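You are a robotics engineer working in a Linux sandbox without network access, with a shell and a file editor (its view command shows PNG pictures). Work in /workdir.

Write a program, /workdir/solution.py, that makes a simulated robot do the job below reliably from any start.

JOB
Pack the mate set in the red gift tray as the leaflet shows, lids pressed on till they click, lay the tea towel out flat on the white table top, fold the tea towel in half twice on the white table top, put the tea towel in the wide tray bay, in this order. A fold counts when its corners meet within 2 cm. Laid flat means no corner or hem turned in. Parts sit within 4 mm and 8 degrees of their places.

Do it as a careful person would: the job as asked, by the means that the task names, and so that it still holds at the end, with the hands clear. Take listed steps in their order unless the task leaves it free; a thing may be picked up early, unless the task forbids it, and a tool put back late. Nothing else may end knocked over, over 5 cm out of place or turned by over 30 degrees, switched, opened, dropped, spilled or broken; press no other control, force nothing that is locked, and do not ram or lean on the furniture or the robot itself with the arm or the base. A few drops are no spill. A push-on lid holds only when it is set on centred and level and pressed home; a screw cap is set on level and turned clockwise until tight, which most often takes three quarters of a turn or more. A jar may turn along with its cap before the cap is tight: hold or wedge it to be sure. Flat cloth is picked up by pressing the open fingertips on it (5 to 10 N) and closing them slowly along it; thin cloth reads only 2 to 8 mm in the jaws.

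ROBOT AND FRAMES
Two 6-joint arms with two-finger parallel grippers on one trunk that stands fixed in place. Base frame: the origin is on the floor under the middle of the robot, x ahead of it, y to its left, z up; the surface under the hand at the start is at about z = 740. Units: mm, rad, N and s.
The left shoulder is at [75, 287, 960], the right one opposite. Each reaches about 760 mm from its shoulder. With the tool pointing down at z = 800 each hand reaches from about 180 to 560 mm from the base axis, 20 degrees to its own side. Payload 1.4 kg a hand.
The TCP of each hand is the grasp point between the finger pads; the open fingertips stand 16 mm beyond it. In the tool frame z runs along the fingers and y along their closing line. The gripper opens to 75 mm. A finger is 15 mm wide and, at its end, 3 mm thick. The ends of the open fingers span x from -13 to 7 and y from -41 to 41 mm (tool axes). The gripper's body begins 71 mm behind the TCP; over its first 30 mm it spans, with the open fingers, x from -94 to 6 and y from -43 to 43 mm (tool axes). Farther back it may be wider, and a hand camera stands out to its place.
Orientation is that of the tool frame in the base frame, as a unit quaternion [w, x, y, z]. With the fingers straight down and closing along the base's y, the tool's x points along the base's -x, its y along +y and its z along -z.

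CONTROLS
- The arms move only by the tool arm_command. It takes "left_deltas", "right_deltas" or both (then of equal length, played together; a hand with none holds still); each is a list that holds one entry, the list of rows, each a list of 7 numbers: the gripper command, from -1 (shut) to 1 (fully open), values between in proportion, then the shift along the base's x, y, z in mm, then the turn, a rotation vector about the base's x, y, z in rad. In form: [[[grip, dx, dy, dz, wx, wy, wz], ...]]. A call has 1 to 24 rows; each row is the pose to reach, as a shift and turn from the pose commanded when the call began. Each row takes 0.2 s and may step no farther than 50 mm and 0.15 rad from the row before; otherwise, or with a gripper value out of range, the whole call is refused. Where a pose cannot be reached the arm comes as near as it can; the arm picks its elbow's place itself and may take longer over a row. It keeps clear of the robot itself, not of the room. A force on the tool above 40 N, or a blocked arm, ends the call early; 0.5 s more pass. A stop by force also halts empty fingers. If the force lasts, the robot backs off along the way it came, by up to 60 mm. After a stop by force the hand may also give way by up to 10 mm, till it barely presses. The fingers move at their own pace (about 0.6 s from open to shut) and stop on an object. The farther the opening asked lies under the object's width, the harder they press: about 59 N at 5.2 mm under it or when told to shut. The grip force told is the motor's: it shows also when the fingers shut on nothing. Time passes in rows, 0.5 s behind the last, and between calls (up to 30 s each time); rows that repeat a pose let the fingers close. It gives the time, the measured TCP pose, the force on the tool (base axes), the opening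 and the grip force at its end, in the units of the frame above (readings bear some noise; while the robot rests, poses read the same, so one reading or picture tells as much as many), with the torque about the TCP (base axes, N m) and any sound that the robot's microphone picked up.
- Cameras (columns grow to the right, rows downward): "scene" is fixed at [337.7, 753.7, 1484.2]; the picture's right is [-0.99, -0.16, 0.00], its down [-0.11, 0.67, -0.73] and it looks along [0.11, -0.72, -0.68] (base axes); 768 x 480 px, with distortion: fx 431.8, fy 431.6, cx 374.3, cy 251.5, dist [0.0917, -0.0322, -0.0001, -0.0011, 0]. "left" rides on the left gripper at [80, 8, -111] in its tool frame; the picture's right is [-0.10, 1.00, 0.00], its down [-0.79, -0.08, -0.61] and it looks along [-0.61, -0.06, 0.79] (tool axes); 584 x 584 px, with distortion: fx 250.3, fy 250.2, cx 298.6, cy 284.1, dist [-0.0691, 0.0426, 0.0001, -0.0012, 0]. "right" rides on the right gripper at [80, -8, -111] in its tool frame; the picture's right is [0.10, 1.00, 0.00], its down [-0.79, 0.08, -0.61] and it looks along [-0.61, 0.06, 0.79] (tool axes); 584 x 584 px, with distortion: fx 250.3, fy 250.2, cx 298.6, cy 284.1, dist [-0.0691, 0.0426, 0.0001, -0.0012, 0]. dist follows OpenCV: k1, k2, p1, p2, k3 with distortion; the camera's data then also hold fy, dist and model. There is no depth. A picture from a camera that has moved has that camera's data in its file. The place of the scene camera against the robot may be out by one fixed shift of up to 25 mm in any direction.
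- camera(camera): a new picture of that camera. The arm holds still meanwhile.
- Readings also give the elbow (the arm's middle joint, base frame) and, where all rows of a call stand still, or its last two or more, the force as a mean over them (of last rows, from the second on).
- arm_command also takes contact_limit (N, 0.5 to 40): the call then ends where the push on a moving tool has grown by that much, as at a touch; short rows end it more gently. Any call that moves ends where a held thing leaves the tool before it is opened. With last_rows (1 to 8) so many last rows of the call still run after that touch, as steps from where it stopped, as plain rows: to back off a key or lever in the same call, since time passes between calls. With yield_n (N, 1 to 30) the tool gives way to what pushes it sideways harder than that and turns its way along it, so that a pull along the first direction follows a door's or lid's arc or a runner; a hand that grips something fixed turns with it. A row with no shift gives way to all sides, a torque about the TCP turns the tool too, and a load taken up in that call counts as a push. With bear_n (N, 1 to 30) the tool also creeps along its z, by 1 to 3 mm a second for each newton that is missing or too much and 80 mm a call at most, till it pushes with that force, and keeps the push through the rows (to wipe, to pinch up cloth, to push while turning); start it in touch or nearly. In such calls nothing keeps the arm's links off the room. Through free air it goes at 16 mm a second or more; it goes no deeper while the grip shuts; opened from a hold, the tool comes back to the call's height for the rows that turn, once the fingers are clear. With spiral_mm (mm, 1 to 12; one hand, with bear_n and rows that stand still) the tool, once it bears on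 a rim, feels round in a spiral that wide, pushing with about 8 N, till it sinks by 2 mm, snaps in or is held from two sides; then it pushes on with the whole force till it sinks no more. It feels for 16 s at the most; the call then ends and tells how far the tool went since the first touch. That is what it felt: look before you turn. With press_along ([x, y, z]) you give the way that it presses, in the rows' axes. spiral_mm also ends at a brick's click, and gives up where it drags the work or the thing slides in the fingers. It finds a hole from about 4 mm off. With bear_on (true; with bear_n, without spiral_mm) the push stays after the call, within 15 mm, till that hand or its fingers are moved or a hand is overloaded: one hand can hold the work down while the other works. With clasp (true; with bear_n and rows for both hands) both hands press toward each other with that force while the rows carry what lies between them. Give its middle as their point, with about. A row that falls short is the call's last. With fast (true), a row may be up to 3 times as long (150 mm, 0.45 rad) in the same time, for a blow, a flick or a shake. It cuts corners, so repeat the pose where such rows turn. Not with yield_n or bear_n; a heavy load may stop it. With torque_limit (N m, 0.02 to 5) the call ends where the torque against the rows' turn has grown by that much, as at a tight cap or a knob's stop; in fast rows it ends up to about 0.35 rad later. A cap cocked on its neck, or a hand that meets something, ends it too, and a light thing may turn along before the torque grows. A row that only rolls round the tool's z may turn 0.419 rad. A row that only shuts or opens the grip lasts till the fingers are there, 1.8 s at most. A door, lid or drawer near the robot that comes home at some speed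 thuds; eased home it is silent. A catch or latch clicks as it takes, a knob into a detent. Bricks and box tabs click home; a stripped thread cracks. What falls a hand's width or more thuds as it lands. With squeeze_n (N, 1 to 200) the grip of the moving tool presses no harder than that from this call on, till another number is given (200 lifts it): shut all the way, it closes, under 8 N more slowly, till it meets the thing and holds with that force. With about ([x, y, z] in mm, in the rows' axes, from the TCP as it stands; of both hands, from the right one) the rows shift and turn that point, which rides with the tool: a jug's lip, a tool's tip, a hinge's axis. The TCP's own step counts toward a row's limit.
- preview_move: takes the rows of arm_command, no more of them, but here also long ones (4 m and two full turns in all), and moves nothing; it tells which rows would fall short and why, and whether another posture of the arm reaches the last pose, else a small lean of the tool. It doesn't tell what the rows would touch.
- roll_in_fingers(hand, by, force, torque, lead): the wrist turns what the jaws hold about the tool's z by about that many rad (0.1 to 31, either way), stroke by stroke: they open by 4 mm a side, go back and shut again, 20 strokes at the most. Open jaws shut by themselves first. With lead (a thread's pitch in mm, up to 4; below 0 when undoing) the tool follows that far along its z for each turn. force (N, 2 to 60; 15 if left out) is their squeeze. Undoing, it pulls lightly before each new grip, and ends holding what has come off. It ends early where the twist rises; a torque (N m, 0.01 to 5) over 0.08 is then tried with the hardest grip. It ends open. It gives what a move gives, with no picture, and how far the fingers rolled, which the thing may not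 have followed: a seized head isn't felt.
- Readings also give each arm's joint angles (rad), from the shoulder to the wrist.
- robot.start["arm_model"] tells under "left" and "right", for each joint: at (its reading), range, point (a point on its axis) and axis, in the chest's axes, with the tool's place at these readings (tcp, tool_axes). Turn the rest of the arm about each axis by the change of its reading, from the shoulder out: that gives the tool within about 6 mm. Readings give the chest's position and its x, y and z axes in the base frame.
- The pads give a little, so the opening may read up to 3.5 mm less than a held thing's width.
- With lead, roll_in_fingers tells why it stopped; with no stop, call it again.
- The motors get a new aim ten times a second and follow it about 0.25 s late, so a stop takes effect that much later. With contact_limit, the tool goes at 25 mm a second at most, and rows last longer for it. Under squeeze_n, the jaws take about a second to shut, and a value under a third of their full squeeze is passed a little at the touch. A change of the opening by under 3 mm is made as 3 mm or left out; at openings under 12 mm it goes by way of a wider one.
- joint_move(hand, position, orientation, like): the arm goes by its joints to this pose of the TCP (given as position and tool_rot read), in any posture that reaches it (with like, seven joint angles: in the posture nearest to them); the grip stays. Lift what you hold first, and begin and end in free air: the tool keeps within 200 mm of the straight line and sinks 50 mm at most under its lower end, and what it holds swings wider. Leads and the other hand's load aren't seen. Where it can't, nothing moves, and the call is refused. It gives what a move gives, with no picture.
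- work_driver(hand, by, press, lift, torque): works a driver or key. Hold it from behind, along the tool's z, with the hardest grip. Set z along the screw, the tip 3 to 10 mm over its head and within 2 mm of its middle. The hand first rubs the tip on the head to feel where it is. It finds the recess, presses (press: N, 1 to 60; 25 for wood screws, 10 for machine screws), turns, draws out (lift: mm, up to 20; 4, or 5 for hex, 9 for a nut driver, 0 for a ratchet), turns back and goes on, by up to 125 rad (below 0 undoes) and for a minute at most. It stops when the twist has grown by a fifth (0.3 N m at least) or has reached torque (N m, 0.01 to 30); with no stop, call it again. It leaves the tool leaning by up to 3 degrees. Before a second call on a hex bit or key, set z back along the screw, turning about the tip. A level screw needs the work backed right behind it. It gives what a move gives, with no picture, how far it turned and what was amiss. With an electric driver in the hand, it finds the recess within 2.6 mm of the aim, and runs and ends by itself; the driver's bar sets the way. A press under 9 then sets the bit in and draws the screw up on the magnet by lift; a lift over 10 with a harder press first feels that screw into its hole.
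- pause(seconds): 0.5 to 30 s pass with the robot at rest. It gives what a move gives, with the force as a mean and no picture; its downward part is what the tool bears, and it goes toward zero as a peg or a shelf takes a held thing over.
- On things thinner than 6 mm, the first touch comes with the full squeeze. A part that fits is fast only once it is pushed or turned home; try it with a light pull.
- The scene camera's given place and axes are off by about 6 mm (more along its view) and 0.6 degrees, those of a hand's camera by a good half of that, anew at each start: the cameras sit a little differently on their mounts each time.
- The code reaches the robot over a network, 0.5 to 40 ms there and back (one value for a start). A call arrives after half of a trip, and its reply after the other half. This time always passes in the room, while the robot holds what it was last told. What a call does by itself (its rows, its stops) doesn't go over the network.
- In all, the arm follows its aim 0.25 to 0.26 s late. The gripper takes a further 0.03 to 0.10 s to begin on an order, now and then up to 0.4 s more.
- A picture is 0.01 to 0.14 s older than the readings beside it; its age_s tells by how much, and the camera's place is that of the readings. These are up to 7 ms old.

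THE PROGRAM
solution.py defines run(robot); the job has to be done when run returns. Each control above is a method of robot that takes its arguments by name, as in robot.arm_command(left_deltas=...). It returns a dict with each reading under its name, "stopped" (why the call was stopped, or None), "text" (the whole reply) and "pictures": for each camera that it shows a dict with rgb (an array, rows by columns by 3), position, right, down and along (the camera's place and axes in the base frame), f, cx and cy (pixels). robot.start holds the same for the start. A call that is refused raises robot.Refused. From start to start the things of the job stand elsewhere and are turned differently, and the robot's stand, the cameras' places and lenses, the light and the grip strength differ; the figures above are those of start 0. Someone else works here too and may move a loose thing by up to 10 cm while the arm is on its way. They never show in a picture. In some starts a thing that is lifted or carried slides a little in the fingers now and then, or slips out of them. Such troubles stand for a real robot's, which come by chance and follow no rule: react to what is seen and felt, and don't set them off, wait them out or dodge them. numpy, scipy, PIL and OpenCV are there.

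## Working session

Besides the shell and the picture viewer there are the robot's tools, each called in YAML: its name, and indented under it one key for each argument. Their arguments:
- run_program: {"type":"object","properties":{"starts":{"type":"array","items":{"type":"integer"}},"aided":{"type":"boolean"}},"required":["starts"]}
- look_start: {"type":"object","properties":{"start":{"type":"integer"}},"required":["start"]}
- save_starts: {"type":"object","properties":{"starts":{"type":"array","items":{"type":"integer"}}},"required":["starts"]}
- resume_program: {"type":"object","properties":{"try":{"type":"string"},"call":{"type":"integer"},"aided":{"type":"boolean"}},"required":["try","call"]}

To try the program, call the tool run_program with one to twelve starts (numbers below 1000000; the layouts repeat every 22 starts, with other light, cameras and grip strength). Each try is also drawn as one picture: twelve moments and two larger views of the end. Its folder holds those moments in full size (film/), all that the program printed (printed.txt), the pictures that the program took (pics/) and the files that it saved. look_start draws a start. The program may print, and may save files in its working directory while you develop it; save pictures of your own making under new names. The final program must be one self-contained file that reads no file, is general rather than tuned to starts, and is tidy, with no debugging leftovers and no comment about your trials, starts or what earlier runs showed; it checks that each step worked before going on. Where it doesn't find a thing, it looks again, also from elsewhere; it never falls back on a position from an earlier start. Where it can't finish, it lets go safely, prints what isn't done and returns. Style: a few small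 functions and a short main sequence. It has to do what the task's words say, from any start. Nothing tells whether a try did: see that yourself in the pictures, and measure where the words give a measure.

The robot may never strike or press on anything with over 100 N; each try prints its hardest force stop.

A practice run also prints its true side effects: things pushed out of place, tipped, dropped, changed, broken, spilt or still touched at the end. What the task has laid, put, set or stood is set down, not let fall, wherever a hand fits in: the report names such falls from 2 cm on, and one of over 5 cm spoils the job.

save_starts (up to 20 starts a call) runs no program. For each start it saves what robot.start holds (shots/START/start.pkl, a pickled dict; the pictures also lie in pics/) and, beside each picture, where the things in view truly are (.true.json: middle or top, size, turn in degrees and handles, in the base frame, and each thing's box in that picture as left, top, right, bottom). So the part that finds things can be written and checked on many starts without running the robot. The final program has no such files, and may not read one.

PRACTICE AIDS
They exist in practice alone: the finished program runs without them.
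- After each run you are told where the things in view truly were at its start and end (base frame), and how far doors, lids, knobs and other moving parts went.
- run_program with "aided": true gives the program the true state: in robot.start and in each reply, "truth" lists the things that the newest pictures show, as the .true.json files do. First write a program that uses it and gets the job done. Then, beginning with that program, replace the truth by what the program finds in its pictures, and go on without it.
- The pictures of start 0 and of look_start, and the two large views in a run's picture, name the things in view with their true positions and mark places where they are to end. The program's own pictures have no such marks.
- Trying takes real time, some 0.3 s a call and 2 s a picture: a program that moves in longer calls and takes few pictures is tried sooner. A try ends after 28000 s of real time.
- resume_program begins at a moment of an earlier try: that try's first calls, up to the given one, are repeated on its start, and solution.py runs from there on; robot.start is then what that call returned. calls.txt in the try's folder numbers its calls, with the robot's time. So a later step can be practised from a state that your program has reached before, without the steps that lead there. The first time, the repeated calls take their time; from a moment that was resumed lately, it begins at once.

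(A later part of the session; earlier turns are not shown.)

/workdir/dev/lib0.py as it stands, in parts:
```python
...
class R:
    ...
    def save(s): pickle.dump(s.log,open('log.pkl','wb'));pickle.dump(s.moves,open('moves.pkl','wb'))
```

run_program:
  starts: [112,113,114,115,116,117,118,119,120,121,122,123]

```text
start 112: the program ran to its end; ended at 729 s after 440 calls; force stops 0; side effects: none; picture: runs/059_start112/film.png
truly, at the start (base frame, mm): green yerba tin middle [600.0, -245.0, 789.0], turned -90.0 degrees; pink sugar tin middle [617.0, -336.0, 789.0], turned -146.0 degrees; orange coffee tin middle [602.0, -134.0, 789.0], turned 124.0 degrees; wooden mate cup middle [633.0, -499.0, 785.0], turned -156.0 degrees; steel drinking straw middle [517.0, -459.0, 770.0], turned -90.0 degrees; green tin lid middle [518.0, -165.0, 754.0], turned -90.0 degrees; pink tin lid middle [518.0, -245.0, 754.0], turned -90.0 degrees; orange tin lid middle [518.0, -325.0, 754.0], turned -90.0 degrees; tea towel middle [377.0, 155.0, 764.0], its own corners [[360.0, 144.0, 741.0], [521.0, 132.0, 741.0], [421.0, 77.0, 741.0], [236.0, 141.0, 741.0]], 18% lying open; white table top top [520.0, -40.0, 740.0], turned -90.0 degrees; wide tray bay top [310.0, -251.0, 745.0], turned -90.0 degrees; red gift tray middle [310.0, -340.0, 757.0], turned -90.0 degrees; mate set board middle [560.0, -340.0, 758.0], turned -90.0 degrees
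truly, at the end (base frame, mm): green yerba tin middle [404.0, -422.0, 788.0], turned -147.0 degrees; pink sugar tin middle [404.0, -507.0, 788.0], turned 173.0 degrees; orange coffee tin middle [314.0, -422.0, 788.0], turned 60.0 degrees; wooden mate cup middle [314.0, -507.0, 784.0], turned -110.0 degrees; steel drinking straw middle [220.0, -463.0, 769.0], turned -90.0 degrees; green tin lid middle [404.0, -422.0, 831.0], turned -123.0 degrees; pink tin lid middle [404.0, -507.0, 831.0], turned -130.0 degrees; orange tin lid middle [314.0, -422.0, 831.0], turned -113.0 degrees; tea towel middle [321.0, -255.0, 751.0], its own corners [[427.0, -168.0, 750.0], [425.0, -166.0, 750.0], [440.0, -161.0, 746.0], [426.0, -175.0, 754.0]], 25% lying open; white table top top [520.0, -40.0, 740.0], turned -90.0 degrees; wide tray bay top [310.0, -251.0, 745.0], turned -90.0 degrees; red gift tray middle [310.0, -340.0, 757.0], turned -90.0 degrees; mate set board middle [560.0, -340.0, 758.0], turned -90.0 degrees
Not done: it is out of the right hand's reach.

start 113: the program ran to its end; ended at 1299 s after 847 calls; force stops 1, the hardest at 40 N; side effects: none; picture: runs/059_start113/film.png
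truly, at the start (base frame, mm): green yerba tin middle [656.0, -364.0, 787.0], turned 65.0 degrees; pink sugar tin middle [577.0, -576.0, 789.0], turned 74.0 degrees; orange coffee tin middle [618.0, -161.0, 787.0], turned 132.0 degrees; wooden mate cup middle [600.0, -465.0, 785.0], turned -90.0 degrees; steel drinking straw middle [517.0, -510.0, 770.0], turned -90.0 degrees; green tin lid middle [518.0, -215.0, 754.0], turned -90.0 degrees; pink tin lid middle [518.0, -295.0, 754.0], turned -90.0 degrees; orange tin lid middle [518.0, -375.0, 754.0], turned -90.0 degrees; tea towel middle [360.0, 95.0, 769.0], its own corners [[335.0, 73.0, 741.0], [496.0, 90.0, 741.0], [413.0, 27.0, 782.0], [222.0, 47.0, 741.0]], 17% lying open; white table top top [520.0, -90.0, 740.0], turned -90.0 degrees; wide tray bay top [310.0, -301.0, 745.0], turned -90.0 degrees; red gift tray middle [310.0, -390.0, 757.0], turned -90.0 degrees; mate set board middle [560.0, -390.0, 758.0], turned -90.0 degrees
truly, at the end (base frame, mm): green yerba tin middle [508.0, -210.0, 828.0], turned 71.0 degrees; pink sugar tin middle [521.0, -302.0, 849.0], turned 86.0 degrees; orange coffee tin middle [423.0, -241.0, 832.0], turned 89.0 degrees; steel drinking straw middle [354.0, -326.0, 828.0], turned -70.0 degrees; green tin lid middle [508.0, -204.0, 871.0], turned -100.0 degrees; pink tin lid middle [452.0, -324.0, 809.0], turned 22.0 degrees; orange tin lid middle [478.0, -270.0, 801.0], turned 86.0 degrees; tea towel middle [438.0, -32.0, 784.0], its own corners [[456.0, -142.0, 784.0], [514.0, -10.0, 785.0], [392.0, 38.0, 756.0], [411.0, -108.0, 771.0]], 20% lying open; wide tray bay top [360.0, -90.0, 767.0], turned -70.0 degrees; mate set board middle [561.0, -392.0, 758.0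], turned -90.0 degrees; red gift tray middle [391.0, -171.0, 792.0], turned -70.0 degrees
Not done: it is out of the right hand's reach.
Not done: the towel does not lie flat.

start 114: the program ran to its end; ended at 1314 s after 788 calls; force stops 0; side effects: none; picture: runs/059_start114/film.png
truly, at the start (base frame, mm): green yerba tin middle [592.0, -232.0, 789.0], turned -16.0 degrees; pink sugar tin middle [566.0, -465.0, 789.0], turned 86.0 degrees; orange coffee tin middle [628.0, -91.0, 789.0], turned 49.0 degrees; wooden mate cup middle [636.0, -323.0, 785.0], turned -68.0 degrees; steel drinking straw middle [515.0, -420.0, 770.0], turned -90.0 degrees; green tin lid middle [516.0, -125.0, 754.0], turned -90.0 degrees; pink tin lid middle [516.0, -205.0, 754.0], turned -90.0 degrees; orange tin lid middle [516.0, -285.0, 754.0], turned -90.0 degrees; tea towel middle [365.0, 202.0, 764.0], its own corners [[334.0, 200.0, 741.0], [498.0, 203.0, 741.0], [412.0, 131.0, 741.0], [206.0, 194.0, 741.0]], 19% lying open; white table top top [520.0, 10.0, 740.0], turned -90.0 degrees; wide tray bay top [310.0, -201.0, 745.0], turned -90.0 degrees; red gift tray middle [310.0, -290.0, 757.0], turned -90.0 degrees; mate set board middle [558.0, -300.0, 758.0], turned -90.0 degrees; mate set leaflet middle [697.0, 200.0, 873.0], turned -76.0 degrees
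truly, at the end (base frame, mm): green yerba tin middle [404.0, -382.0, 788.0], turned -31.0 degrees; pink sugar tin middle [405.0, -466.0, 788.0], turned 60.0 degrees; orange coffee tin middle [316.0, -383.0, 788.0], turned -23.0 degrees; wooden mate cup middle [317.0, -467.0, 784.0], turned -128.0 degrees; steel drinking straw middle [220.0, -422.0, 769.0], turned -90.0 degrees; green tin lid middle [404.0, -382.0, 831.0], turned -122.0 degrees; pink tin lid middle [405.0, -466.0, 831.0], turned -125.0 degrees; orange tin lid middle [316.0, -383.0, 831.0], turned -98.0 degrees; tea towel middle [252.0, 245.0, 747.0], its own corners [[461.0, 199.0, 741.0], [227.0, 469.0, 757.0], [340.0, 374.0, 741.0], [207.0, -23.0, 741.0]], 52% lying open; white table top top [520.0, 10.0, 740.0], turned -90.0 degrees; wide tray bay top [308.0, -213.0, 745.0], turned -89.0 degrees; red gift tray middle [309.0, -302.0, 757.0], turned -89.0 degrees; mate set board middle [557.0, -300.0, 758.0], turned -90.0 degrees
Not done: the towel does not lie flat.

start 115: the program ran to its end; ended at 821 s after 479 calls; force stops 0; side effects: none; picture: runs/059_start115/film.png
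truly, at the start (base frame, mm): green yerba tin middle [632.0, -253.0, 789.0], turned -157.0 degrees; pink sugar tin middle [595.0, -361.0, 789.0], turned -1.0 degrees; orange coffee tin middle [600.0, -169.0, 789.0], turned -90.0 degrees; wooden mate cup middle [570.0, -456.0, 785.0], turned -109.0 degrees; steel drinking straw middle [516.0, -464.0, 770.0], turned -90.0 degrees; green tin lid middle [518.0, -169.0, 754.0], turned -90.0 degrees; pink tin lid middle [517.0, -249.0, 754.0], turned -90.0 degrees; orange tin lid middle [517.0, -329.0, 754.0], turned -90.0 degrees; tea towel middle [332.0, 164.0, 763.0], its own corners [[307.0, 150.0, 741.0], [471.0, 162.0, 741.0], [387.0, 92.0, 770.0], [204.0, 137.0, 741.0]], 18% lying open; white table top top [520.0, -40.0, 740.0], turned -90.0 degrees; wide tray bay top [310.0, -251.0, 745.0], turned -90.0 degrees; red gift tray middle [310.0, -340.0, 757.0], turned -90.0 degrees; mate set board middle [559.0, -344.0, 758.0], turned -90.0 degrees
truly, at the end (base frame, mm): green yerba tin middle [405.0, -422.0, 788.0], turned 179.0 degrees; pink sugar tin middle [404.0, -506.0, 788.0], turned -42.0 degrees; orange coffee tin middle [315.0, -421.0, 788.0], turned -138.0 degrees; wooden mate cup middle [314.0, -505.0, 784.0], turned -141.0 degrees; steel drinking straw middle [219.0, -463.0, 769.0], turned -90.0 degrees; green tin lid middle [405.0, -422.0, 831.0], turned -130.0 degrees; pink tin lid middle [404.0, -506.0, 831.0], turned -131.0 degrees; orange tin lid middle [315.0, -421.0, 831.0], turned -114.0 degrees; tea towel middle [328.0, -257.0, 750.0], its own corners [[437.0, -172.0, 749.0], [436.0, -167.0, 748.0], [436.0, -164.0, 746.0], [433.0, -176.0, 756.0]], 25% lying open; white table top top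 [520.0, -40.0, 740.0], turned -90.0 degrees; wide tray bay top [310.0, -251.0, 745.0], turned -90.0 degrees; red gift tray middle [310.0, -340.0, 757.0], turned -90.0 degrees; mate set board middle [559.0, -344.0, 758.0], turned -90.0 degrees

start 116: the program ran to its end; ended at 1017 s after 593 calls; force stops 0; side effects: none; picture: runs/059_start116/film.png
truly, at the start (base frame, mm): green yerba tin middle [600.0, -245.0, 789.0], turned -90.0 degrees; pink sugar tin middle [632.0, -364.0, 789.0], turned 147.0 degrees; orange coffee tin middle [600.0, -165.0, 789.0], turned -90.0 degrees; wooden mate cup middle [637.0, -480.0, 785.0], turned -118.0 degrees; steel drinking straw middle [518.0, -459.0, 770.0], turned -90.0 degrees; green tin lid middle [518.0, -165.0, 754.0], turned -90.0 degrees; pink tin lid middle [518.0, -245.0, 754.0], turned -90.0 degrees; orange tin lid middle [518.0, -325.0, 754.0], turned -90.0 degrees; tea towel middle [408.0, 182.0, 765.0], its own corners [[392.0, 166.0, 741.0], [545.0, 198.0, 741.0], [468.0, 118.0, 756.0], [273.0, 133.0, 741.0]], 18% lying open; white table top top [520.0, -40.0, 740.0], turned -90.0 degrees; wide tray bay top [310.0, -251.0, 745.0], turned -90.0 degrees; red gift tray middle [310.0, -340.0, 757.0], turned -90.0 degrees; mate set board middle [560.0, -340.0, 758.0], turned -90.0 degrees
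truly, at the end (base frame, mm): green yerba tin middle [405.0, -421.0, 788.0], turned -147.0 degrees; pink sugar tin middle [406.0, -505.0, 788.0], turned 88.0 degrees; orange coffee tin middle [316.0, -423.0, 788.0], turned -137.0 degrees; wooden mate cup middle [316.0, -506.0, 784.0], turned -80.0 degrees; steel drinking straw middle [220.0, -462.0, 769.0], turned -90.0 degrees; green tin lid middle [405.0, -421.0, 831.0], turned -124.0 degrees; pink tin lid middle [406.0, -505.0, 831.0], turned -131.0 degrees; orange tin lid middle [316.0, -423.0, 831.0], turned -114.0 degrees; tea towel middle [323.0, -251.0, 749.0], its own corners [[427.0, -162.0, 751.0], [431.0, -157.0, 750.0], [430.0, -155.0, 746.0], [419.0, -164.0, 754.0]], 25% lying open; white table top top [520.0, -40.0, 740.0], turned -90.0 degrees; wide tray bay top [310.0, -251.0, 745.0], turned -90.0 degrees; red gift tray middle [310.0, -340.0, 757.0], turned -90.0 degrees; mate set board middle [560.0, -340.0, 758.0], turned -90.0 degrees

start 117: the program ran to its end; ended at 695 s after 429 calls; force stops 0; side effects: none; picture: runs/059_start117/film.png
truly, at the start (base frame, mm): green yerba tin middle [653.0, -193.0, 787.0], turned 25.0 degrees; pink sugar tin middle [600.0, -275.0, 789.0], turned -90.0 degrees; orange coffee tin middle [618.0, -63.0, 787.0], turned 147.0 degrees; wooden mate cup middle [575.0, -405.0, 785.0], turned 17.0 degrees; steel drinking straw middle [517.0, -410.0, 770.0], turned -90.0 degrees; green tin lid middle [518.0, -115.0, 754.0], turned -90.0 degrees; pink tin lid middle [518.0, -195.0, 754.0], turned -90.0 degrees; orange tin lid middle [518.0, -275.0, 754.0], turned -90.0 degrees; tea towel middle [388.0, 191.0, 763.0], its own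 corners [[368.0, 174.0, 741.0], [525.0, 175.0, 741.0], [434.0, 114.0, 749.0], [222.0, 211.0, 742.0]], 19% lying open; white table top top [520.0, 10.0, 740.0], turned -90.0 degrees; wide tray bay top [310.0, -201.0, 745.0], turned -90.0 degrees; red gift tray middle [310.0, -290.0, 757.0], turned -90.0 degrees; mate set board middle [560.0, -290.0, 758.0], turned -90.0 degrees
truly, at the end (base frame, mm): green yerba tin middle [406.0, -372.0, 788.0], turned 7.0 degrees; pink sugar tin middle [404.0, -456.0, 788.0], turned -138.0 degrees; orange coffee tin middle [316.0, -372.0, 788.0], turned 65.0 degrees; wooden mate cup middle [315.0, -457.0, 784.0], turned -17.0 degrees; steel drinking straw middle [221.0, -414.0, 769.0], turned -90.0 degrees; green tin lid middle [406.0, -372.0, 831.0], turned -123.0 degrees; pink tin lid middle [404.0, -456.0, 831.0], turned -121.0 degrees; orange tin lid middle [316.0, -372.0, 831.0], turned -114.0 degrees; tea towel middle [317.0, -198.0, 750.0], its own corners [[438.0, -112.0, 749.0], [426.0, -108.0, 748.0], [429.0, -112.0, 746.0], [421.0, -116.0, 753.0]], 26% lying open; white table top top [520.0, 10.0, 740.0], turned -90.0 degrees; wide tray bay top [310.0, -201.0, 745.0], turned -90.0 degrees; red gift tray middle [310.0, -290.0, 757.0], turned -90.0 degrees; mate set board middle [560.0, -290.0, 758.0], turned -90.0 degrees

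start 118: the program ran to its end; ended at 616 s after 390 calls; force stops 0; side effects: none; picture: runs/059_start118/film.png
truly, at the start (base frame, mm): green yerba tin middle [600.0, -295.0, 789.0], turned -90.0 degrees; pink sugar tin middle [652.0, -375.0, 787.0], turned 88.0 degrees; orange coffee tin middle [633.0, -177.0, 789.0], turned 21.0 degrees; wooden mate cup middle [585.0, -514.0, 785.0], turned 179.0 degrees; steel drinking straw middle [517.0, -509.0, 770.0], turned -90.0 degrees; green tin lid middle [511.0, -178.0, 754.0], turned 0.0 degrees; pink tin lid middle [518.0, -295.0, 754.0], turned -90.0 degrees; orange tin lid middle [518.0, -375.0, 754.0], turned -90.0 degrees; tea towel middle [377.0, 111.0, 766.0], its own corners [[368.0, 85.0, 741.0], [513.0, 118.0, 741.0], [435.0, 43.0, 762.0], [239.0, 62.0, 741.0]], 17% lying open; white table top top [520.0, -90.0, 740.0], turned -90.0 degrees; wide tray bay top [310.0, -301.0, 745.0], turned -90.0 degrees; red gift tray middle [310.0, -390.0, 757.0], turned -90.0 degrees; mate set board middle [560.0, -390.0, 758.0], turned -90.0 degrees
truly, at the end (base frame, mm): green yerba tin middle [405.0, -472.0, 788.0], turned -114.0 degrees; pink sugar tin middle [406.0, -557.0, 788.0], turned 96.0 degrees; orange coffee tin middle [316.0, -472.0, 788.0], turned -34.0 degrees; wooden mate cup middle [315.0, -555.0, 784.0], turned 147.0 degrees; steel drinking straw middle [218.0, -510.0, 769.0], turned -90.0 degrees; green tin lid middle [405.0, -472.0, 831.0], turned -40.0 degrees; pink tin lid middle [406.0, -557.0, 831.0], turned -131.0 degrees; orange tin lid middle [316.0, -472.0, 831.0], turned -113.0 degrees; tea towel middle [321.0, -311.0, 750.0], its own corners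 [[424.0, -216.0, 749.0], [419.0, -205.0, 749.0], [418.0, -205.0, 746.0], [419.0, -222.0, 751.0]], 25% lying open; white table top top [520.0, -90.0, 740.0], turned -90.0 degrees; wide tray bay top [310.0, -301.0, 745.0], turned -90.0 degrees; red gift tray middle [310.0, -390.0, 757.0], turned -90.0 degrees; mate set board middle [560.0, -390.0, 758.0], turned -90.0 degrees

start 119: the program ran to its end; ended at 969 s after 541 calls; force stops 0; side effects: none; picture: runs/059_start119/film.png
truly, at the start (base frame, mm): green yerba tin middle [596.0, -503.0, 789.0], turned -16.0 degrees; pink sugar tin middle [600.0, -325.0, 789.0], turned -90.0 degrees; orange coffee tin middle [607.0, -113.0, 787.0], turned -124.0 degrees; wooden mate cup middle [627.0, -405.0, 785.0], turned -103.0 degrees; steel drinking straw middle [517.0, -460.0, 770.0], turned -90.0 degrees; green tin lid middle [518.0, -165.0, 754.0], turned -90.0 degrees; pink tin lid middle [613.0, -246.0, 754.0], turned 74.0 degrees; orange tin lid middle [518.0, -325.0, 754.0], turned -90.0 degrees; tea towel middle [350.0, 132.0, 766.0], its own corners [[326.0, 122.0, 741.0], [482.0, 113.0, 741.0], [385.0, 41.0, 741.0], [212.0, 101.0, 741.0]], 19% lying open; white table top top [520.0, -40.0, 740.0], turned -90.0 degrees; wide tray bay top [310.0, -251.0, 745.0], turned -90.0 degrees; red gift tray middle [310.0, -340.0, 757.0], turned -90.0 degrees; mate set board middle [560.0, -340.0, 758.0], turned -90.0 degrees
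truly, at the end (base frame, mm): green yerba tin middle [406.0, -423.0, 788.0], turned -16.0 degrees; pink sugar tin middle [405.0, -505.0, 788.0], turned -128.0 degrees; orange coffee tin middle [315.0, -422.0, 788.0], turned 169.0 degrees; wooden mate cup middle [314.0, -507.0, 784.0], turned -151.0 degrees; steel drinking straw middle [218.0, -461.0, 769.0], turned -90.0 degrees; green tin lid middle [406.0, -423.0, 831.0], turned -121.0 degrees; pink tin lid middle [405.0, -505.0, 831.0], turned 34.0 degrees; orange tin lid middle [315.0, -422.0, 831.0], turned -91.0 degrees; tea towel middle [331.0, -247.0, 749.0], its own corners [[448.0, -165.0, 750.0], [448.0, -162.0, 748.0], [447.0, -165.0, 746.0], [430.0, -161.0, 749.0]], 26% lying open; white table top top [520.0, -40.0, 740.0], turned -90.0 degrees; wide tray bay top [310.0, -251.0, 745.0], turned -90.0 degrees; red gift tray middle [310.0, -340.0, 757.0], turned -90.0 degrees; mate set board middle [560.0, -340.0, 758.0], turned -90.0 degrees

start 120: the program ran to its end; ended at 822 s after 487 calls; force stops 0; side effects: none; picture: runs/059_start120/film.png
truly, at the start (base frame, mm): green yerba tin middle [600.0, -295.0, 789.0], turned -90.0 degrees; pink sugar tin middle [632.0, -442.0, 789.0], turned 76.0 degrees; orange coffee tin middle [624.0, -193.0, 789.0], turned 11.0 degrees; wooden mate cup middle [653.0, -540.0, 783.0], turned -80.0 degrees; steel drinking straw middle [517.0, -509.0, 770.0], turned -90.0 degrees; green tin lid middle [518.0, -215.0, 754.0], turned -90.0 degrees; pink tin lid middle [518.0, -295.0, 754.0], turned -90.0 degrees; orange tin lid middle [518.0, -375.0, 754.0], turned -90.0 degrees; tea towel middle [400.0, 82.0, 764.0], its own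 corners [[393.0, 62.0, 741.0], [519.0, 151.0, 741.0], [489.0, 43.0, 741.0], [286.0, 1.0, 741.0]], 18% lying open; white table top top [520.0, -90.0, 740.0], turned -90.0 degrees; wide tray bay top [310.0, -301.0, 745.0], turned -90.0 degrees; red gift tray middle [310.0, -390.0, 757.0], turned -90.0 degrees; mate set board middle [560.0, -390.0, 758.0], turned -90.0 degrees; mate set leaflet middle [693.0, 92.0, 873.0], turned -104.0 degrees
truly, at the end (base frame, mm): green yerba tin middle [404.0, -472.0, 788.0], turned -114.0 degrees; pink sugar tin middle [404.0, -555.0, 788.0], turned 36.0 degrees; orange coffee tin middle [315.0, -472.0, 788.0], turned -45.0 degrees; wooden mate cup middle [314.0, -556.0, 784.0], turned -65.0 degrees; steel drinking straw middle [220.0, -511.0, 769.0], turned -90.0 degrees; green tin lid middle [404.0, -472.0, 831.0], turned -131.0 degrees; pink tin lid middle [404.0, -555.0, 831.0], turned -114.0 degrees; orange tin lid middle [315.0, -472.0, 831.0], turned -114.0 degrees; tea towel middle [316.0, -297.0, 750.0], its own corners [[434.0, -211.0, 746.0], [417.0, -207.0, 747.0], [435.0, -219.0, 746.0], [422.0, -216.0, 758.0]], 25% lying open; white table top top [520.0, -90.0, 740.0], turned -90.0 degrees; wide tray bay top [310.0, -301.0, 745.0], turned -90.0 degrees; red gift tray middle [310.0, -390.0, 757.0], turned -90.0 degrees; mate set board middle [559.0, -390.0, 758.0], turned -90.0 degrees

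start 121: the program ran to its end; ended at 1464 s after 865 calls; force stops 0; side effects: none; picture: runs/059_start121/film.png
truly, at the start (base frame, mm): green yerba tin middle [595.0, -453.0, 789.0], turned -136.0 degrees; pink sugar tin middle [600.0, -275.0, 789.0], turned -90.0 degrees; orange coffee tin middle [618.0, -90.0, 789.0], turned 9.0 degrees; wooden mate cup middle [600.0, -365.0, 785.0], turned -90.0 degrees; steel drinking straw middle [517.0, -409.0, 770.0], turned -90.0 degrees; green tin lid middle [518.0, -115.0, 754.0], turned -90.0 degrees; pink tin lid middle [548.0, -199.0, 754.0], turned 1.0 degrees; orange tin lid middle [637.0, -188.0, 754.0], turned 23.0 degrees; tea towel middle [351.0, 199.0, 766.0], its own corners [[323.0, 185.0, 741.0], [486.0, 197.0, 741.0], [399.0, 121.0, 755.0], [180.0, 215.0, 741.0]], 19% lying open; white table top top [520.0, 10.0, 740.0], turned -90.0 degrees; wide tray bay top [310.0, -201.0, 745.0], turned -90.0 degrees; red gift tray middle [310.0, -290.0, 757.0], turned -90.0 degrees; mate set board middle [560.0, -290.0, 758.0], turned -90.0 degrees
truly, at the end (base frame, mm): green yerba tin middle [403.0, -384.0, 788.0], turned -136.0 degrees; pink sugar tin middle [405.0, -468.0, 788.0], turned -129.0 degrees; orange coffee tin middle [314.0, -384.0, 788.0], turned -63.0 degrees; wooden mate cup middle [314.0, -469.0, 784.0], turned -137.0 degrees; steel drinking straw middle [219.0, -424.0, 769.0], turned -90.0 degrees; green tin lid middle [403.0, -384.0, 831.0], turned -130.0 degrees; pink tin lid middle [405.0, -468.0, 831.0], turned -39.0 degrees; orange tin lid middle [314.0, -384.0, 831.0], turned -31.0 degrees; tea towel middle [322.0, -209.0, 751.0], its own corners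 [[426.0, -116.0, 754.0], [409.0, -108.0, 749.0], [431.0, -105.0, 746.0], [419.0, -121.0, 754.0]], 25% lying open; white table top top [520.0, 10.0, 740.0], turned -90.0 degrees; wide tray bay top [307.0, -214.0, 745.0], turned -89.0 degrees; red gift tray middle [308.0, -303.0, 757.0], turned -89.0 degrees; mate set board middle [560.0, -290.0, 758.0], turned -90.0 degrees

start 122: the program ran to its end; ended at 1275 s after 775 calls; force stops 0; side effects: none; picture: runs/059_start122/film.png
truly, at the start (base frame, mm): green yerba tin middle [600.0, -295.0, 789.0], turned -90.0 degrees; pink sugar tin middle [600.0, -375.0, 789.0], turned -90.0 degrees; orange coffee tin middle [600.0, -215.0, 789.0], turned -90.0 degrees; wooden mate cup middle [656.0, -498.0, 783.0], turned -96.0 degrees; steel drinking straw middle [518.0, -509.0, 770.0], turned -90.0 degrees; green tin lid middle [516.0, -168.0, 753.0], turned 18.0 degrees; pink tin lid middle [518.0, -295.0, 754.0], turned -90.0 degrees; orange tin lid middle [518.0, -375.0, 754.0], turned -90.0 degrees; tea towel middle [409.0, 132.0, 764.0], its own corners [[399.0, 112.0, 741.0], [532.0, 190.0, 741.0], [489.0, 76.0, 741.0], [299.0, 53.0, 741.0]], 18% lying open; white table top top [520.0, -90.0, 740.0], turned -90.0 degrees; wide tray bay top [310.0, -301.0, 745.0], turned -90.0 degrees; red gift tray middle [310.0, -390.0, 757.0], turned -90.0 degrees; mate set board middle [560.0, -390.0, 758.0], turned -90.0 degrees
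truly, at the end (base frame, mm): green yerba tin middle [405.0, -472.0, 788.0], turned -114.0 degrees; pink sugar tin middle [405.0, -555.0, 788.0], turned -130.0 degrees; orange coffee tin middle [315.0, -471.0, 788.0], turned -130.0 degrees; wooden mate cup middle [314.0, -557.0, 784.0], turned -78.0 degrees; steel drinking straw middle [220.0, -512.0, 769.0], turned -90.0 degrees; green tin lid middle [405.0, -472.0, 831.0], turned -30.0 degrees; pink tin lid middle [405.0, -555.0, 831.0], turned -161.0 degrees; orange tin lid middle [315.0, -471.0, 831.0], turned -114.0 degrees; tea towel middle [413.0, 159.0, 743.0], its own corners [[218.0, 377.0, 741.0], [305.0, -66.0, 756.0], [545.0, -32.0, 764.0], [568.0, 407.0, 741.0]], 91% lying open; white table top top [520.0, -90.0, 740.0], turned -90.0 degrees; wide tray bay top [310.0, -301.0, 745.0], turned -90.0 degrees; red gift tray middle [310.0, -390.0, 757.0], turned -90.0 degrees; mate set board middle [558.0, -390.0, 758.0], turned -90.0 degrees
Not done: it is out of the right hand's reach.
Not done: the towel does not lie flat.

start 123: the program ran to its end; ended at 1057 s after 659 calls; force stops 0; side effects: none; picture: runs/059_start123/film.png
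truly, at the start (base frame, mm): green yerba tin middle [600.0, -295.0, 789.0], turned -90.0 degrees; pink sugar tin middle [631.0, -385.0, 789.0], turned -131.0 degrees; orange coffee tin middle [600.0, -215.0, 789.0], turned -90.0 degrees; wooden mate cup middle [606.0, -536.0, 785.0], turned 92.0 degrees; steel drinking straw middle [517.0, -509.0, 770.0], turned -90.0 degrees; green tin lid middle [518.0, -215.0, 754.0], turned -90.0 degrees; pink tin lid middle [518.0, -295.0, 754.0], turned -90.0 degrees; orange tin lid middle [528.0, -364.0, 754.0], turned 89.0 degrees; tea towel middle [346.0, 151.0, 764.0], its own corners [[333.0, 128.0, 741.0], [477.0, 197.0, 741.0], [418.0, 103.0, 750.0], [231.0, 78.0, 741.0]], 18% lying open; white table top top [520.0, -90.0, 740.0], turned -90.0 degrees; wide tray bay top [310.0, -301.0, 745.0], turned -90.0 degrees; red gift tray middle [310.0, -390.0, 757.0], turned -90.0 degrees; mate set board middle [560.0, -390.0, 758.0], turned -90.0 degrees
truly, at the end (base frame, mm): green yerba tin middle [405.0, -473.0, 788.0], turned -146.0 degrees; pink sugar tin middle [405.0, -556.0, 788.0], turned -178.0 degrees; orange coffee tin middle [315.0, -472.0, 788.0], turned -130.0 degrees; wooden mate cup middle [315.0, -557.0, 784.0], turned 139.0 degrees; steel drinking straw middle [219.0, -512.0, 769.0], turned -90.0 degrees; green tin lid middle [405.0, -473.0, 831.0], turned -131.0 degrees; pink tin lid middle [405.0, -556.0, 831.0], turned -88.0 degrees; orange tin lid middle [315.0, -472.0, 831.0], turned 66.0 degrees; tea towel middle [324.0, -298.0, 750.0], its own corners [[422.0, -206.0, 752.0], [442.0, -218.0, 759.0], [445.0, -218.0, 746.0], [424.0, -211.0, 752.0]], 26% lying open; white table top top [520.0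, -90.0, 740.0], turned -90.0 degrees; wide tray bay top [310.0, -301.0, 745.0], turned -90.0 degrees; red gift tray middle [310.0, -390.0, 757.0], turned -90.0 degrees; mate set board middle [560.0, -390.0, 758.0], turned -90.0 degrees
```

```bash
cd /workdir; grep -n "reach" solution.py | grep -i "raise" ; for s in 112 113 122; do echo == $s; cat runs/059_start$s/printed.txt; done; ls runs/059_start113 runs/059_start113/film; sed -n '/^def come_over/,/^def rolled/p' solution.py
```

```text
198:        raise Trouble(f"the {self.name} hand cannot reach {np.round(point)}")
798:        raise Trouble(f"it is out of the {arm.name} hand's reach")
1223:    raise Trouble(f"the {arm.name} hand cannot reach the towel")
== 112
Not done: it is out of the right hand's reach.
== 113
Not done: it is out of the right hand's reach.
Not done: the towel does not lie flat.
== 122
Not done: it is out of the right hand's reach.
Not done: the towel does not lie flat.
runs/059_start113:
calls.txt
film
film.png
pics
printed.txt
solution.py

runs/059_start113/film:
00_0s.png
01_39s.png
02_86s.png
03_128s.png
04_204s.png
05_286s.png
06_441s.png
07_608s.png
08_760s.png
09_896s.png
10_1113s.png
11_1299s.png
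def come_over(bench, key):
    """Brings the open hand over a part, following it if it is moved. Returns the frame for the grip, or None."""
    arm, kind = bench.right, key[0]
    for _ in range(5):
        before = bench.poses[key]
        point = placed(before, GRIP_HEIGHTS[kind] * UP)
        frames = [facing(arm.bearing(point) + yaw, tilt) for yaw in range(-60, 61, 10) for tilt in range(0, 56, 3)]
        hand, frame = handiest(arm, [grip_on(point, frame) for frame in frames], bench.tops(key))
        if clearance((hand, frame), bench.tops(key, ("tin", key[1]))) < -12:
            raise Trouble(f"the {key[1]} {kind} is hemmed in")
        hover = at(hand, before[0][2] + HEIGHTS[kind] + 45) + 20 * unit(at(frame[:, 0], 0))
        cross_to(arm, (hover, frame), bench.tops(), 20)
        if key not in bench.look_for(View(arm), [other for other in bench.poses if other == key or other[0] != "lid" and other not in bench.packed]):
            return None
        if length(bench.poses[key][0] - before[0]) < 15:
            return frame
    return None


def take(bench, key):
    """Grips a part. Returns its pose in the hand, or None."""
    arm, kind = bench.right, key[0]
    arm.gap = 72
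    if (frame := come_over(bench, key)) is None:
        return None
    for above in (HEIGHTS[kind] - GRIP_HEIGHTS[kind] + 16, 0):
        before = bench.poses[key]
        move(arm, *grip_on(placed(before, GRIP_HEIGHTS[kind] * UP) + above * UP, frame), step=15, within=4)
        if bench.look_for(View(arm), [key]) and length(bench.poses[key][0] - before[0]) > 15:
            return None
    move(arm, *grip_on(placed(bench.poses[key], GRIP_HEIGHTS[kind] * UP), frame), within=4)
    fingers({arm: 0}, rows=4)
    if not holds(arm):
        return None
    held = joined(undone(arm.pose()), bench.poses[key])
    held = held[0] - [0, placed(held, GRIP_HEIGHTS[kind] * UP)[1], 0], held[1]
    return in_hand(View(arm), key, held, 0.55)


def holds(arm):
    return 44 < arm.opening < 60


def in_hand(view, key, held, least):
    """The pose of a held part in the hand: as the picture shows it if it does, else as it was."""
    pose, share = settle(view, *key, joined(view.hand, held), PLAY_IN_HAND[key[0]])
    seen = joined(undone(view.hand), pose)
    return seen if share > least else held


def way_in(kind, seat, forward_way):
    """Poses and pushes that lead a part into its seat. A tin goes in tipped, its leading edge first."""
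    if kind == "lid":
        return [((placed(seat, z * UP), seat[1]), push) for z, push in zip((14, 11, 8, 6, 4, 2, 1, 1, 1), (0, 0, 0, 1, 2, 4, 6, 7, 7))]
    if kind == "cup":
        return [((placed(seat, z * UP), seat[1]), push) for z, push in zip(np.linspace(28, -1, 12), np.linspace(0, 3, 12))]
    steps = [(-4.5, 27, 10, 0), (-4.5, 18, 10, 0), (2, 15.5, 10, 1), (2, 12, 0, 2), (0, -1, 0, 3), (0, -1, 0, 3)]
    way = []
    for ahead, height, tip, push in [steps[0], *np.vstack([line(*pair, 5)[1:] for pair in zip(steps, steps[1:])])][:-2]:
        tipped = turn(np.cross(UP, forward_way) * np.radians(tip))
        way.append(((placed(seat, height * UP) + (RADIUS + ahead) * forward_way - tipped @ forward_way * RADIUS, tipped @ seat[1]), push))
    return way


def lead_in(arm, rows, pushes, feel):
    """Leads a held part home, feeling round for its seat if it is to and the part does not clearly sink in. Returns how high it stays."""
    point, frame = rows[-1]
    play({arm: rows}, pushes=pushes)
    if feel and arm.point[2] > point[2] - 2.2:
        play({arm: [(spot, frame) for spot in [*circle(point, 3.5, 0, 495, 12), point, point]]}, pushes=6)
    short = arm.point[2] - point[2]
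    ease(arm)
    return short


def put_in(bench, key, held):
    """Carries a held part to its seat and puts it in, or a lid on. Tells whether it got there."""
    arm, kind = bench.right, key[0]
    tops, seat = bench.tops(key, ("tin", key[1])), bench.seat(key)
    spun = [joined((seat[0], about(2, np.radians(spin))), undone(held)) for spin in range(0, 360, 8)]
    spin = seat[1].T @ handiest(arm, spun, tops)[1] @ held[1]

    def rows_for(tray):
        seat = joined(bench.seat(key, tray), (np.zeros(3), spin))
        way = way_in(kind, seat, -unit(at(joined(seat, undone(held))[1][:, 0], 0)))
        return [joined(pose, undone(held)) for pose, _ in way], [push for _, push in way]

    for attempt in range(5):
        point, frame = rows_for(bench.tray)[0][0]
        if length((point - arm.point)[:2]) > 25:
            cross_to(arm, (point + 14 * UP, frame), bench.tops(key), arm.point[2] - joined(arm.pose(), held)[0][2] + 4)
        else:
            move(arm, at(arm.point, point[2] + 8), step=15)
        for look in range(5):
            if not holds(arm):
                return False
            view = View(arm)
            held = in_hand(view, key, held, 0.6 if kind == "tin" else 0.8)
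            bench.poses[key] = joined(view.hand, held)
            if not (tray := bench.tray_in(view)):
                bench.find_tray_again()
                break
            rows, pushes = rows_for(tray)
            miss = placed(rows[0], held[0]) - bench.poses[key][0]
            if look == 4 or length(miss[:2]) < 2 and abs(miss[2]) < 6:
                short = lead_in(arm, rows, pushes, kind == "lid")
                if holds(arm) and short < (1 + 1.5 * attempt if kind == "lid" else 5):
                    return True
                break
            move(arm, *rows[0], step=10, within=20)
    return False


def let_go(arm, gap):
    fingers({arm: gap})
    move(arm, arm.point + 55 * UP, step=20, within=20)


def press_lid(bench, key):
    """Presses with both fingertips on a lid that lies on its tin."""
    arm, top = bench.right, placed(bench.seat(key), HEIGHTS["lid"] * UP)
    frames = [facing(arm.bearing(top) + yaw, tilt) for yaw in range(-60, 61, 10) for tilt in range(-12, 31, 3)]
    point, frame = handiest(arm, [tip_at(top, frame) for frame in frames], bench.tops(key, ("tin", key[1])))
    arm.gap = 28
    travel({arm: [(point + z * UP, frame) for z in (40, 20)]}, 20, 4)
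    play({arm: [(point + z * UP, frame) for z in (14, 9, 5, 3, *[0] * 8)]}, pushes=[0, 0, 0, 2, 6, 11, 16, 21, 25, 28, 28, 28])
    ease(arm)
    move(arm, arm.point + 45 * UP, step=20, within=20)


def pack_part(bench, key):
    """Packs one part. If it does not go home, it is taken afresh."""
    arm, clicks = bench.right, bench.right.clicks
    if key[0] == "lid" and ("tin", key[1]) not in bench.packed:
        raise Trouble(f"the {key[1]} lid has no tin to go on")
    for _ in range(5):
        if key not in bench.poses:
            bench.survey([key])
        if key in bench.poses and (held := take(bench, key)):
            taken = arm.pose()
            with suppress(Trouble):
                if put_in(bench, key, held):
                    let_go(arm, 68)
                    bench.poses[key] = bench.seat(key)
                    for _ in range(2):
                        if key[0] == "lid" and arm.clicks == clicks:
                            press_lid(bench, key)
                    if key[0] == "lid" and arm.clicks == clicks:
                        continue
                    return bench.packed.append(key)
            if holds(arm):
                cross_to(arm, (taken[0] + 20 * UP, taken[1]), bench.tops(key), GRIP_HEIGHTS[key[0]] + 15)
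                move(arm, *taken, step=10)
        let_go(arm, 72)
        bench.poses.pop(key, None)
    raise Trouble(f"the {'mate' if key[0] == 'cup' else key[1]} {key[0]} is not packed")


def rolled(bench, straw, held):
```

View /workdir/runs/059_start113/film.png

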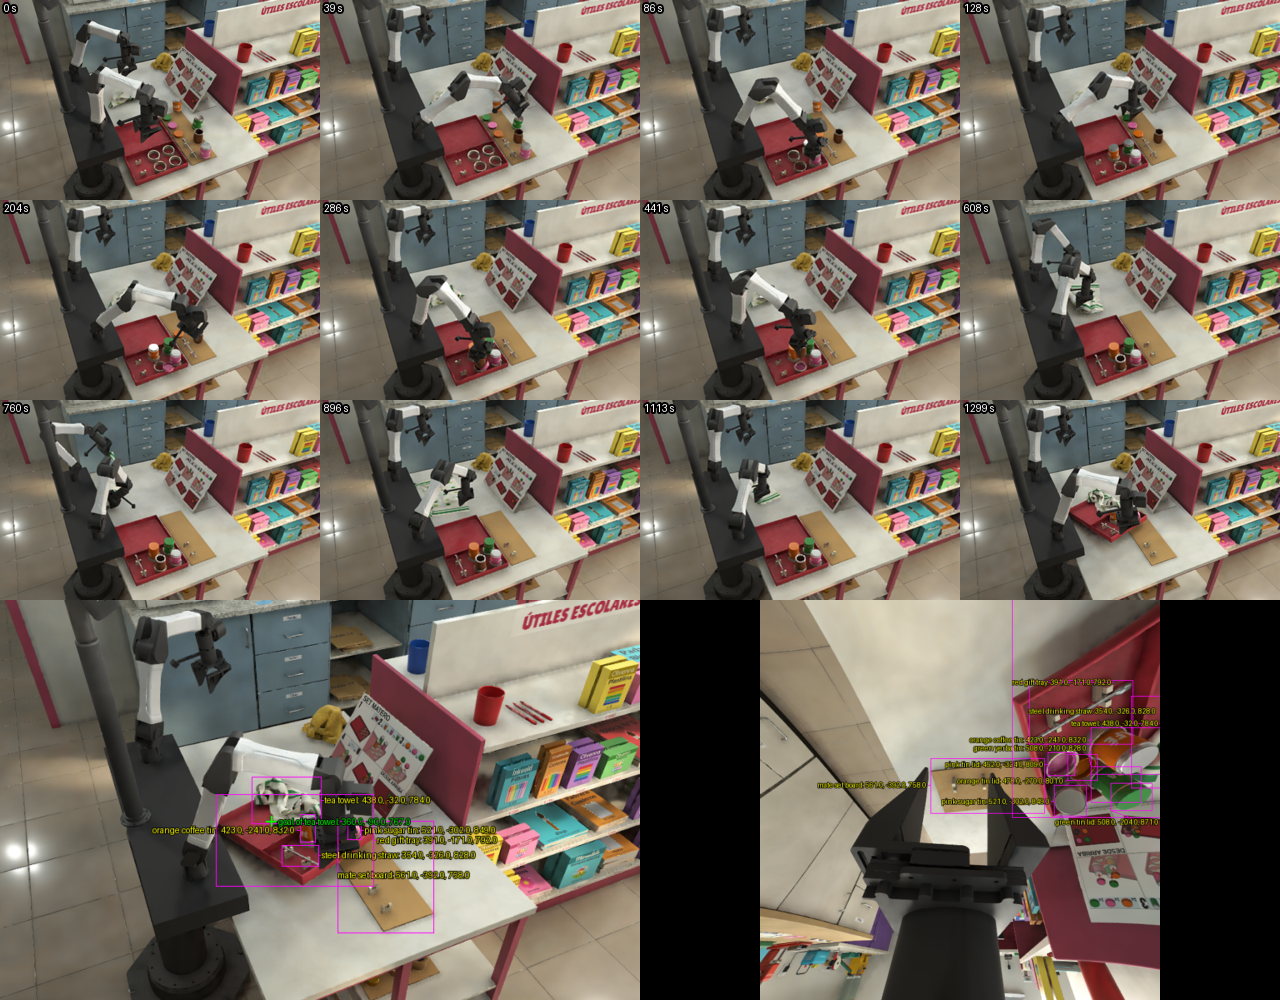

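```bash
cd /workdir; head -5 runs/059_start113/calls.txt | cut -c1-250; grep -n -i "stop\|thud\|click" runs/059_start113/calls.txt | cut -c1-220 | head -20; tail -60 runs/059_start113/calls.txt | cut -c1-140; ls runs/059_start113/pics | tail -30 | tr '\n' ' '; sed -n '/^def clearance/,/^def rise/p' solution.py
```

```text
1 1.6 s arm_command
2 1.6 s camera
3 5.5 s arm_command
4 5.5 s camera
5 8.7 s arm_command
788 1194.8 s camera
789 1196.1 s arm_command
790 1196.1 s camera
791 1198.3 s arm_command
792 1198.3 s camera
793 1199.6 s arm_command
794 1199.7 s camera
795 1202.6 s arm_command
796 1205.5 s arm_command
797 1207.2 s arm_command
798 1215.8 s arm_command
799 1217.8 s arm_command
800 1218.7 s arm_command
801 1220.9 s arm_command
802 1226.2 s arm_command
803 1228.5 s arm_command
804 1230.4 s arm_command
805 1233.2 s arm_command
806 1233.2 s camera
807 1234.7 s arm_command
808 1234.7 s camera
809 1236.1 s arm_command
810 1236.1 s camera
811 1240.4 s arm_command
812 1241.3 s arm_command
813 1242.3 s arm_command
814 1244.0 s arm_command
815 1246.5 s arm_command
816 1249.2 s arm_command
817 1250.7 s arm_command
818 1252.9 s arm_command
819 1256.6 s arm_command
820 1258.1 s arm_command
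821 1259.3 s arm_command
822 1260.9 s arm_command
823 1262.1 s arm_command
824 1263.3 s arm_command
825 1268.7 s arm_command
826 1270.0 s arm_command
827 1271.4 s arm_command
828 1272.3 s arm_command
829 1274.1 s arm_command
830 1276.8 s arm_command
831 1277.4 s arm_command
832 1278.6 s arm_command
833 1280.3 s arm_command
834 1282.4 s arm_command
835 1283.7 s arm_command
836 1285.8 s arm_command
837 1288.6 s arm_command
838 1290.3 s arm_command
839 1290.3 s camera
840 1291.7 s arm_command
841 1291.7 s camera
842 1293.8 s arm_command
843 1293.8 s camera
844 1295.2 s arm_command
845 1295.2 s camera
846 1298.2 s arm_command
847 1299.1 s arm_command
830_left.json 830_left.png 832_left.json 832_left.png 834_left.json 834_left.png 836_left.json 836_left.png 848_left.json 848_left.png 850_left.json 850_left.png 852_left.json 852_left.png 854_left.json 854_left.png 866_left.json 866_left.png 868_left.json 868_left.png 870_left.json 870_left.png 900_left.json 900_left.png 902_left.json 902_left.png 904_left.json 904_left.png 906_left.json 906_left.png def clearance(pose, tops):
    """How far the hand and its camera's view stay from the table, the robot and parts with these tops."""
    centres = placed(pose, HAND_BALLS[:, :3])
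    offsets = centres[:, None] - tops
    apart = np.hypot(np.maximum(length(offsets[..., :2]) - RADIUS, 0), np.maximum(offsets[..., 2], 0))
    return min(off_base(pose), (np.c_[apart, centres[:, 2] - TABLE + 8].min(1) - HAND_BALLS[:, 3]).min())


def handiest(arm, poses, tops):
    """Of these poses of the hand, the least awkward one that is in reach and clear of the other parts."""
    def cost(pose):
        joints = np.degrees(arm.joints(*pose))
        lean = np.degrees(np.arccos(-pose[1][2, 2]))
        return lean + 0.15 * abs(joints[5]) + 0.2 * abs(joints[4]) + 4 * max(0, 12 - clearance(pose, tops))

    poses = [(p, f) for p, f in poses if arm.reaches(p, f, 0.07) and arm.reaches(p + 50 * UP, f)]
    if not poses:
        raise Trouble(f"it is out of the {arm.name} hand's reach")
    return min(poses, key=cost)


def rise(arm, height):
```

```bash
cd /workdir; cat > /tmp/mm.py <<'E'
import sys,glob,os
from PIL import Image,ImageDraw
run,a,b,cols,w=sys.argv[1],int(sys.argv[2]),int(sys.argv[3]),int(sys.argv[4]),int(sys.argv[5])
fs=sorted(glob.glob(f'/workdir/runs/{run}/pics/*.png'))[a:b or None]
rows=-(-len(fs)//cols);M=Image.new('RGB',(cols*w,rows*w))
for i,f in enumerate(fs):
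    im=Image.open(f).convert('RGB').resize((w,w));ImageDraw.Draw(im).text((2,2),os.path.basename(f),fill=(255,255,0));M.paste(im,(i%cols*w,i//cols*w))
M.save(sys.argv[6])
E
python3 /tmp/mm.py 059_start113 -24 0 8 230 v/a.png
```

```text
(no output)
```

View /workdir/v/a.png

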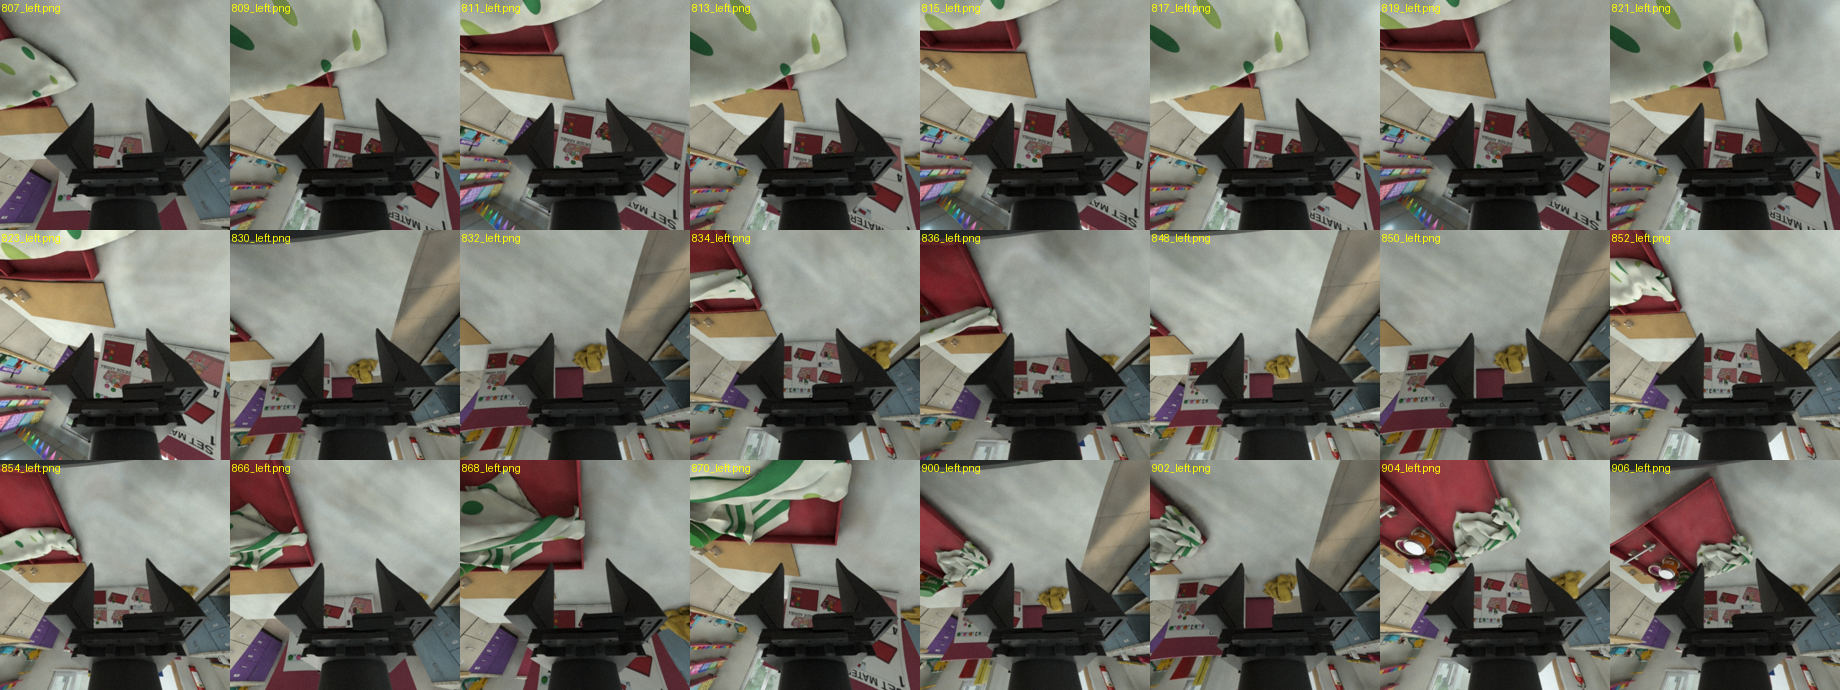

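```bash
cd /workdir; cat > /tmp/mm2.py <<'E'
import sys,glob,os,json
from PIL import Image,ImageDraw
run,a,b,cols,w=sys.argv[1],int(sys.argv[2]),int(sys.argv[3]),int(sys.argv[4]),int(sys.argv[5])
fs=[f for f in sorted(glob.glob(f'/workdir/runs/{run}/pics/*right.png')) if a<=int(os.path.basename(f).split('_')[0])<=b]
rows=-(-len(fs)//cols);M=Image.new('RGB',(cols*w,rows*w))
for i,f in enumerate(fs):
    im=Image.open(f).convert('RGB').resize((w,w));ImageDraw.Draw(im).text((2,2),os.path.basename(f),fill=(255,255,0));M.paste(im,(i%cols*w,i//cols*w))
M.save(sys.argv[6])
E
python3 /tmp/mm2.py 059_start112 85 215 11 170 v/a.png; python3 /tmp/mm2.py 059_start122 85 215 11 170 v/b.png; sed -n '/^def find_straw/,/^# ----/p' solution.py; grep -n "clicks" solution.py
```

```text
def find_straw(bench):
    for *offset, yaw, tilt in SURVEY_LOOKS[1:] + SURVEY_LOOKS[:1]:
        view = look_from(bench.right, placed(bench.tray, offset), yaw, tilt)
        for height in (30, 9):
            if straw := spot_straw(view, placed(bench.tray, [130, -40, height]), 300):
                return straw
    raise Trouble("the straw is not to be seen")


def take_straw(bench, straw):
    """Grips the straw. Returns its pose in the hand, or None."""
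    arm = bench.right
    arm.gap = 36
    for above in (55, 22):
        point, frame = rolled(bench, straw, STRAW_GRIP)
        cross_to(arm, (point + above * UP, frame), bench.tops(), 20)
        before, straw = straw, spot_straw(View(arm), straw[0], 60)
        if not straw or above < 30 and length(straw[0] - before[0]) > 15:
            return None
    move(arm, *rolled(bench, straw, STRAW_GRIP), step=10, within=3)
    fingers({arm: 0}, rows=4)
    held = joined(undone(arm.pose()), straw)
    return (held[0] * [1, 0, 1], STRAW_GRIP[1]) if arm.opening > 3 else None


def lay_straw(bench, held):
    """Lays the held straw in the clips."""
    arm = bench.right
    point, frame = rolled(bench, joined(bench.tray, STRAW_SEAT), held)
    cross_to(arm, (point + 22 * UP, frame), bench.tops(), 25)
    for look in range(5):
        if arm.opening < 3:
            return
        view = View(arm)
        straw, share = fit([view], straw_outline, joined(view.hand, held), [4, 0.5, 1.5, 0, 2, 0.5], (10, 4, 2))
        held = joined(undone(view.hand), straw) if share > 0.3 else held
        view.hide(placed(straw, np.vstack([circle([x, 0, 0], 8) for x in (-75, 72)])))
        if not (tray := bench.tray_in(view)):
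            bench.find_tray_again()
            return lay_straw(bench, held)
        point, frame = rolled(bench, joined(tray, STRAW_SEAT), held)
        if look and length((point - arm.point)[:2]) < 1.5:
            break
        move(arm, point + 11 * UP, frame, step=10, within=20)
    play({arm: [(point + z * UP, frame) for z in (8, 5, 2, 0, -2, -2)]}, pushes=0)
    ease(arm)


def pack_straw(bench):
    arm, straw = bench.right, None
    for _ in range(5):
        if held := take_straw(bench, straw or find_straw(bench)):
            lay_straw(bench, held)
        let_go(arm, 30)
        view = View(arm)
        straw = spot_straw(view, placed(bench.tray, STRAW_SEAT[0]), 40)
        seat = joined(bench.tray_in(view) or bench.tray, STRAW_SEAT)
        if straw and length((straw[0] - seat[0])[:2]) < 2.6 and straw[1][:, 0] @ seat[1][:, 0] > 0.997:
            return
    raise Trouble("the straw does not lie in its clips")


# ---------------------------------------------------------------- seeing the towel
152:        self.clicks = 0
215:        self.clicks += "snap" in reply["text"]
952:    arm, clicks = bench.right, bench.right.clicks
965:                        if key[0] == "lid" and arm.clicks == clicks:
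967:                    if key[0] == "lid" and arm.clicks == clicks:
```

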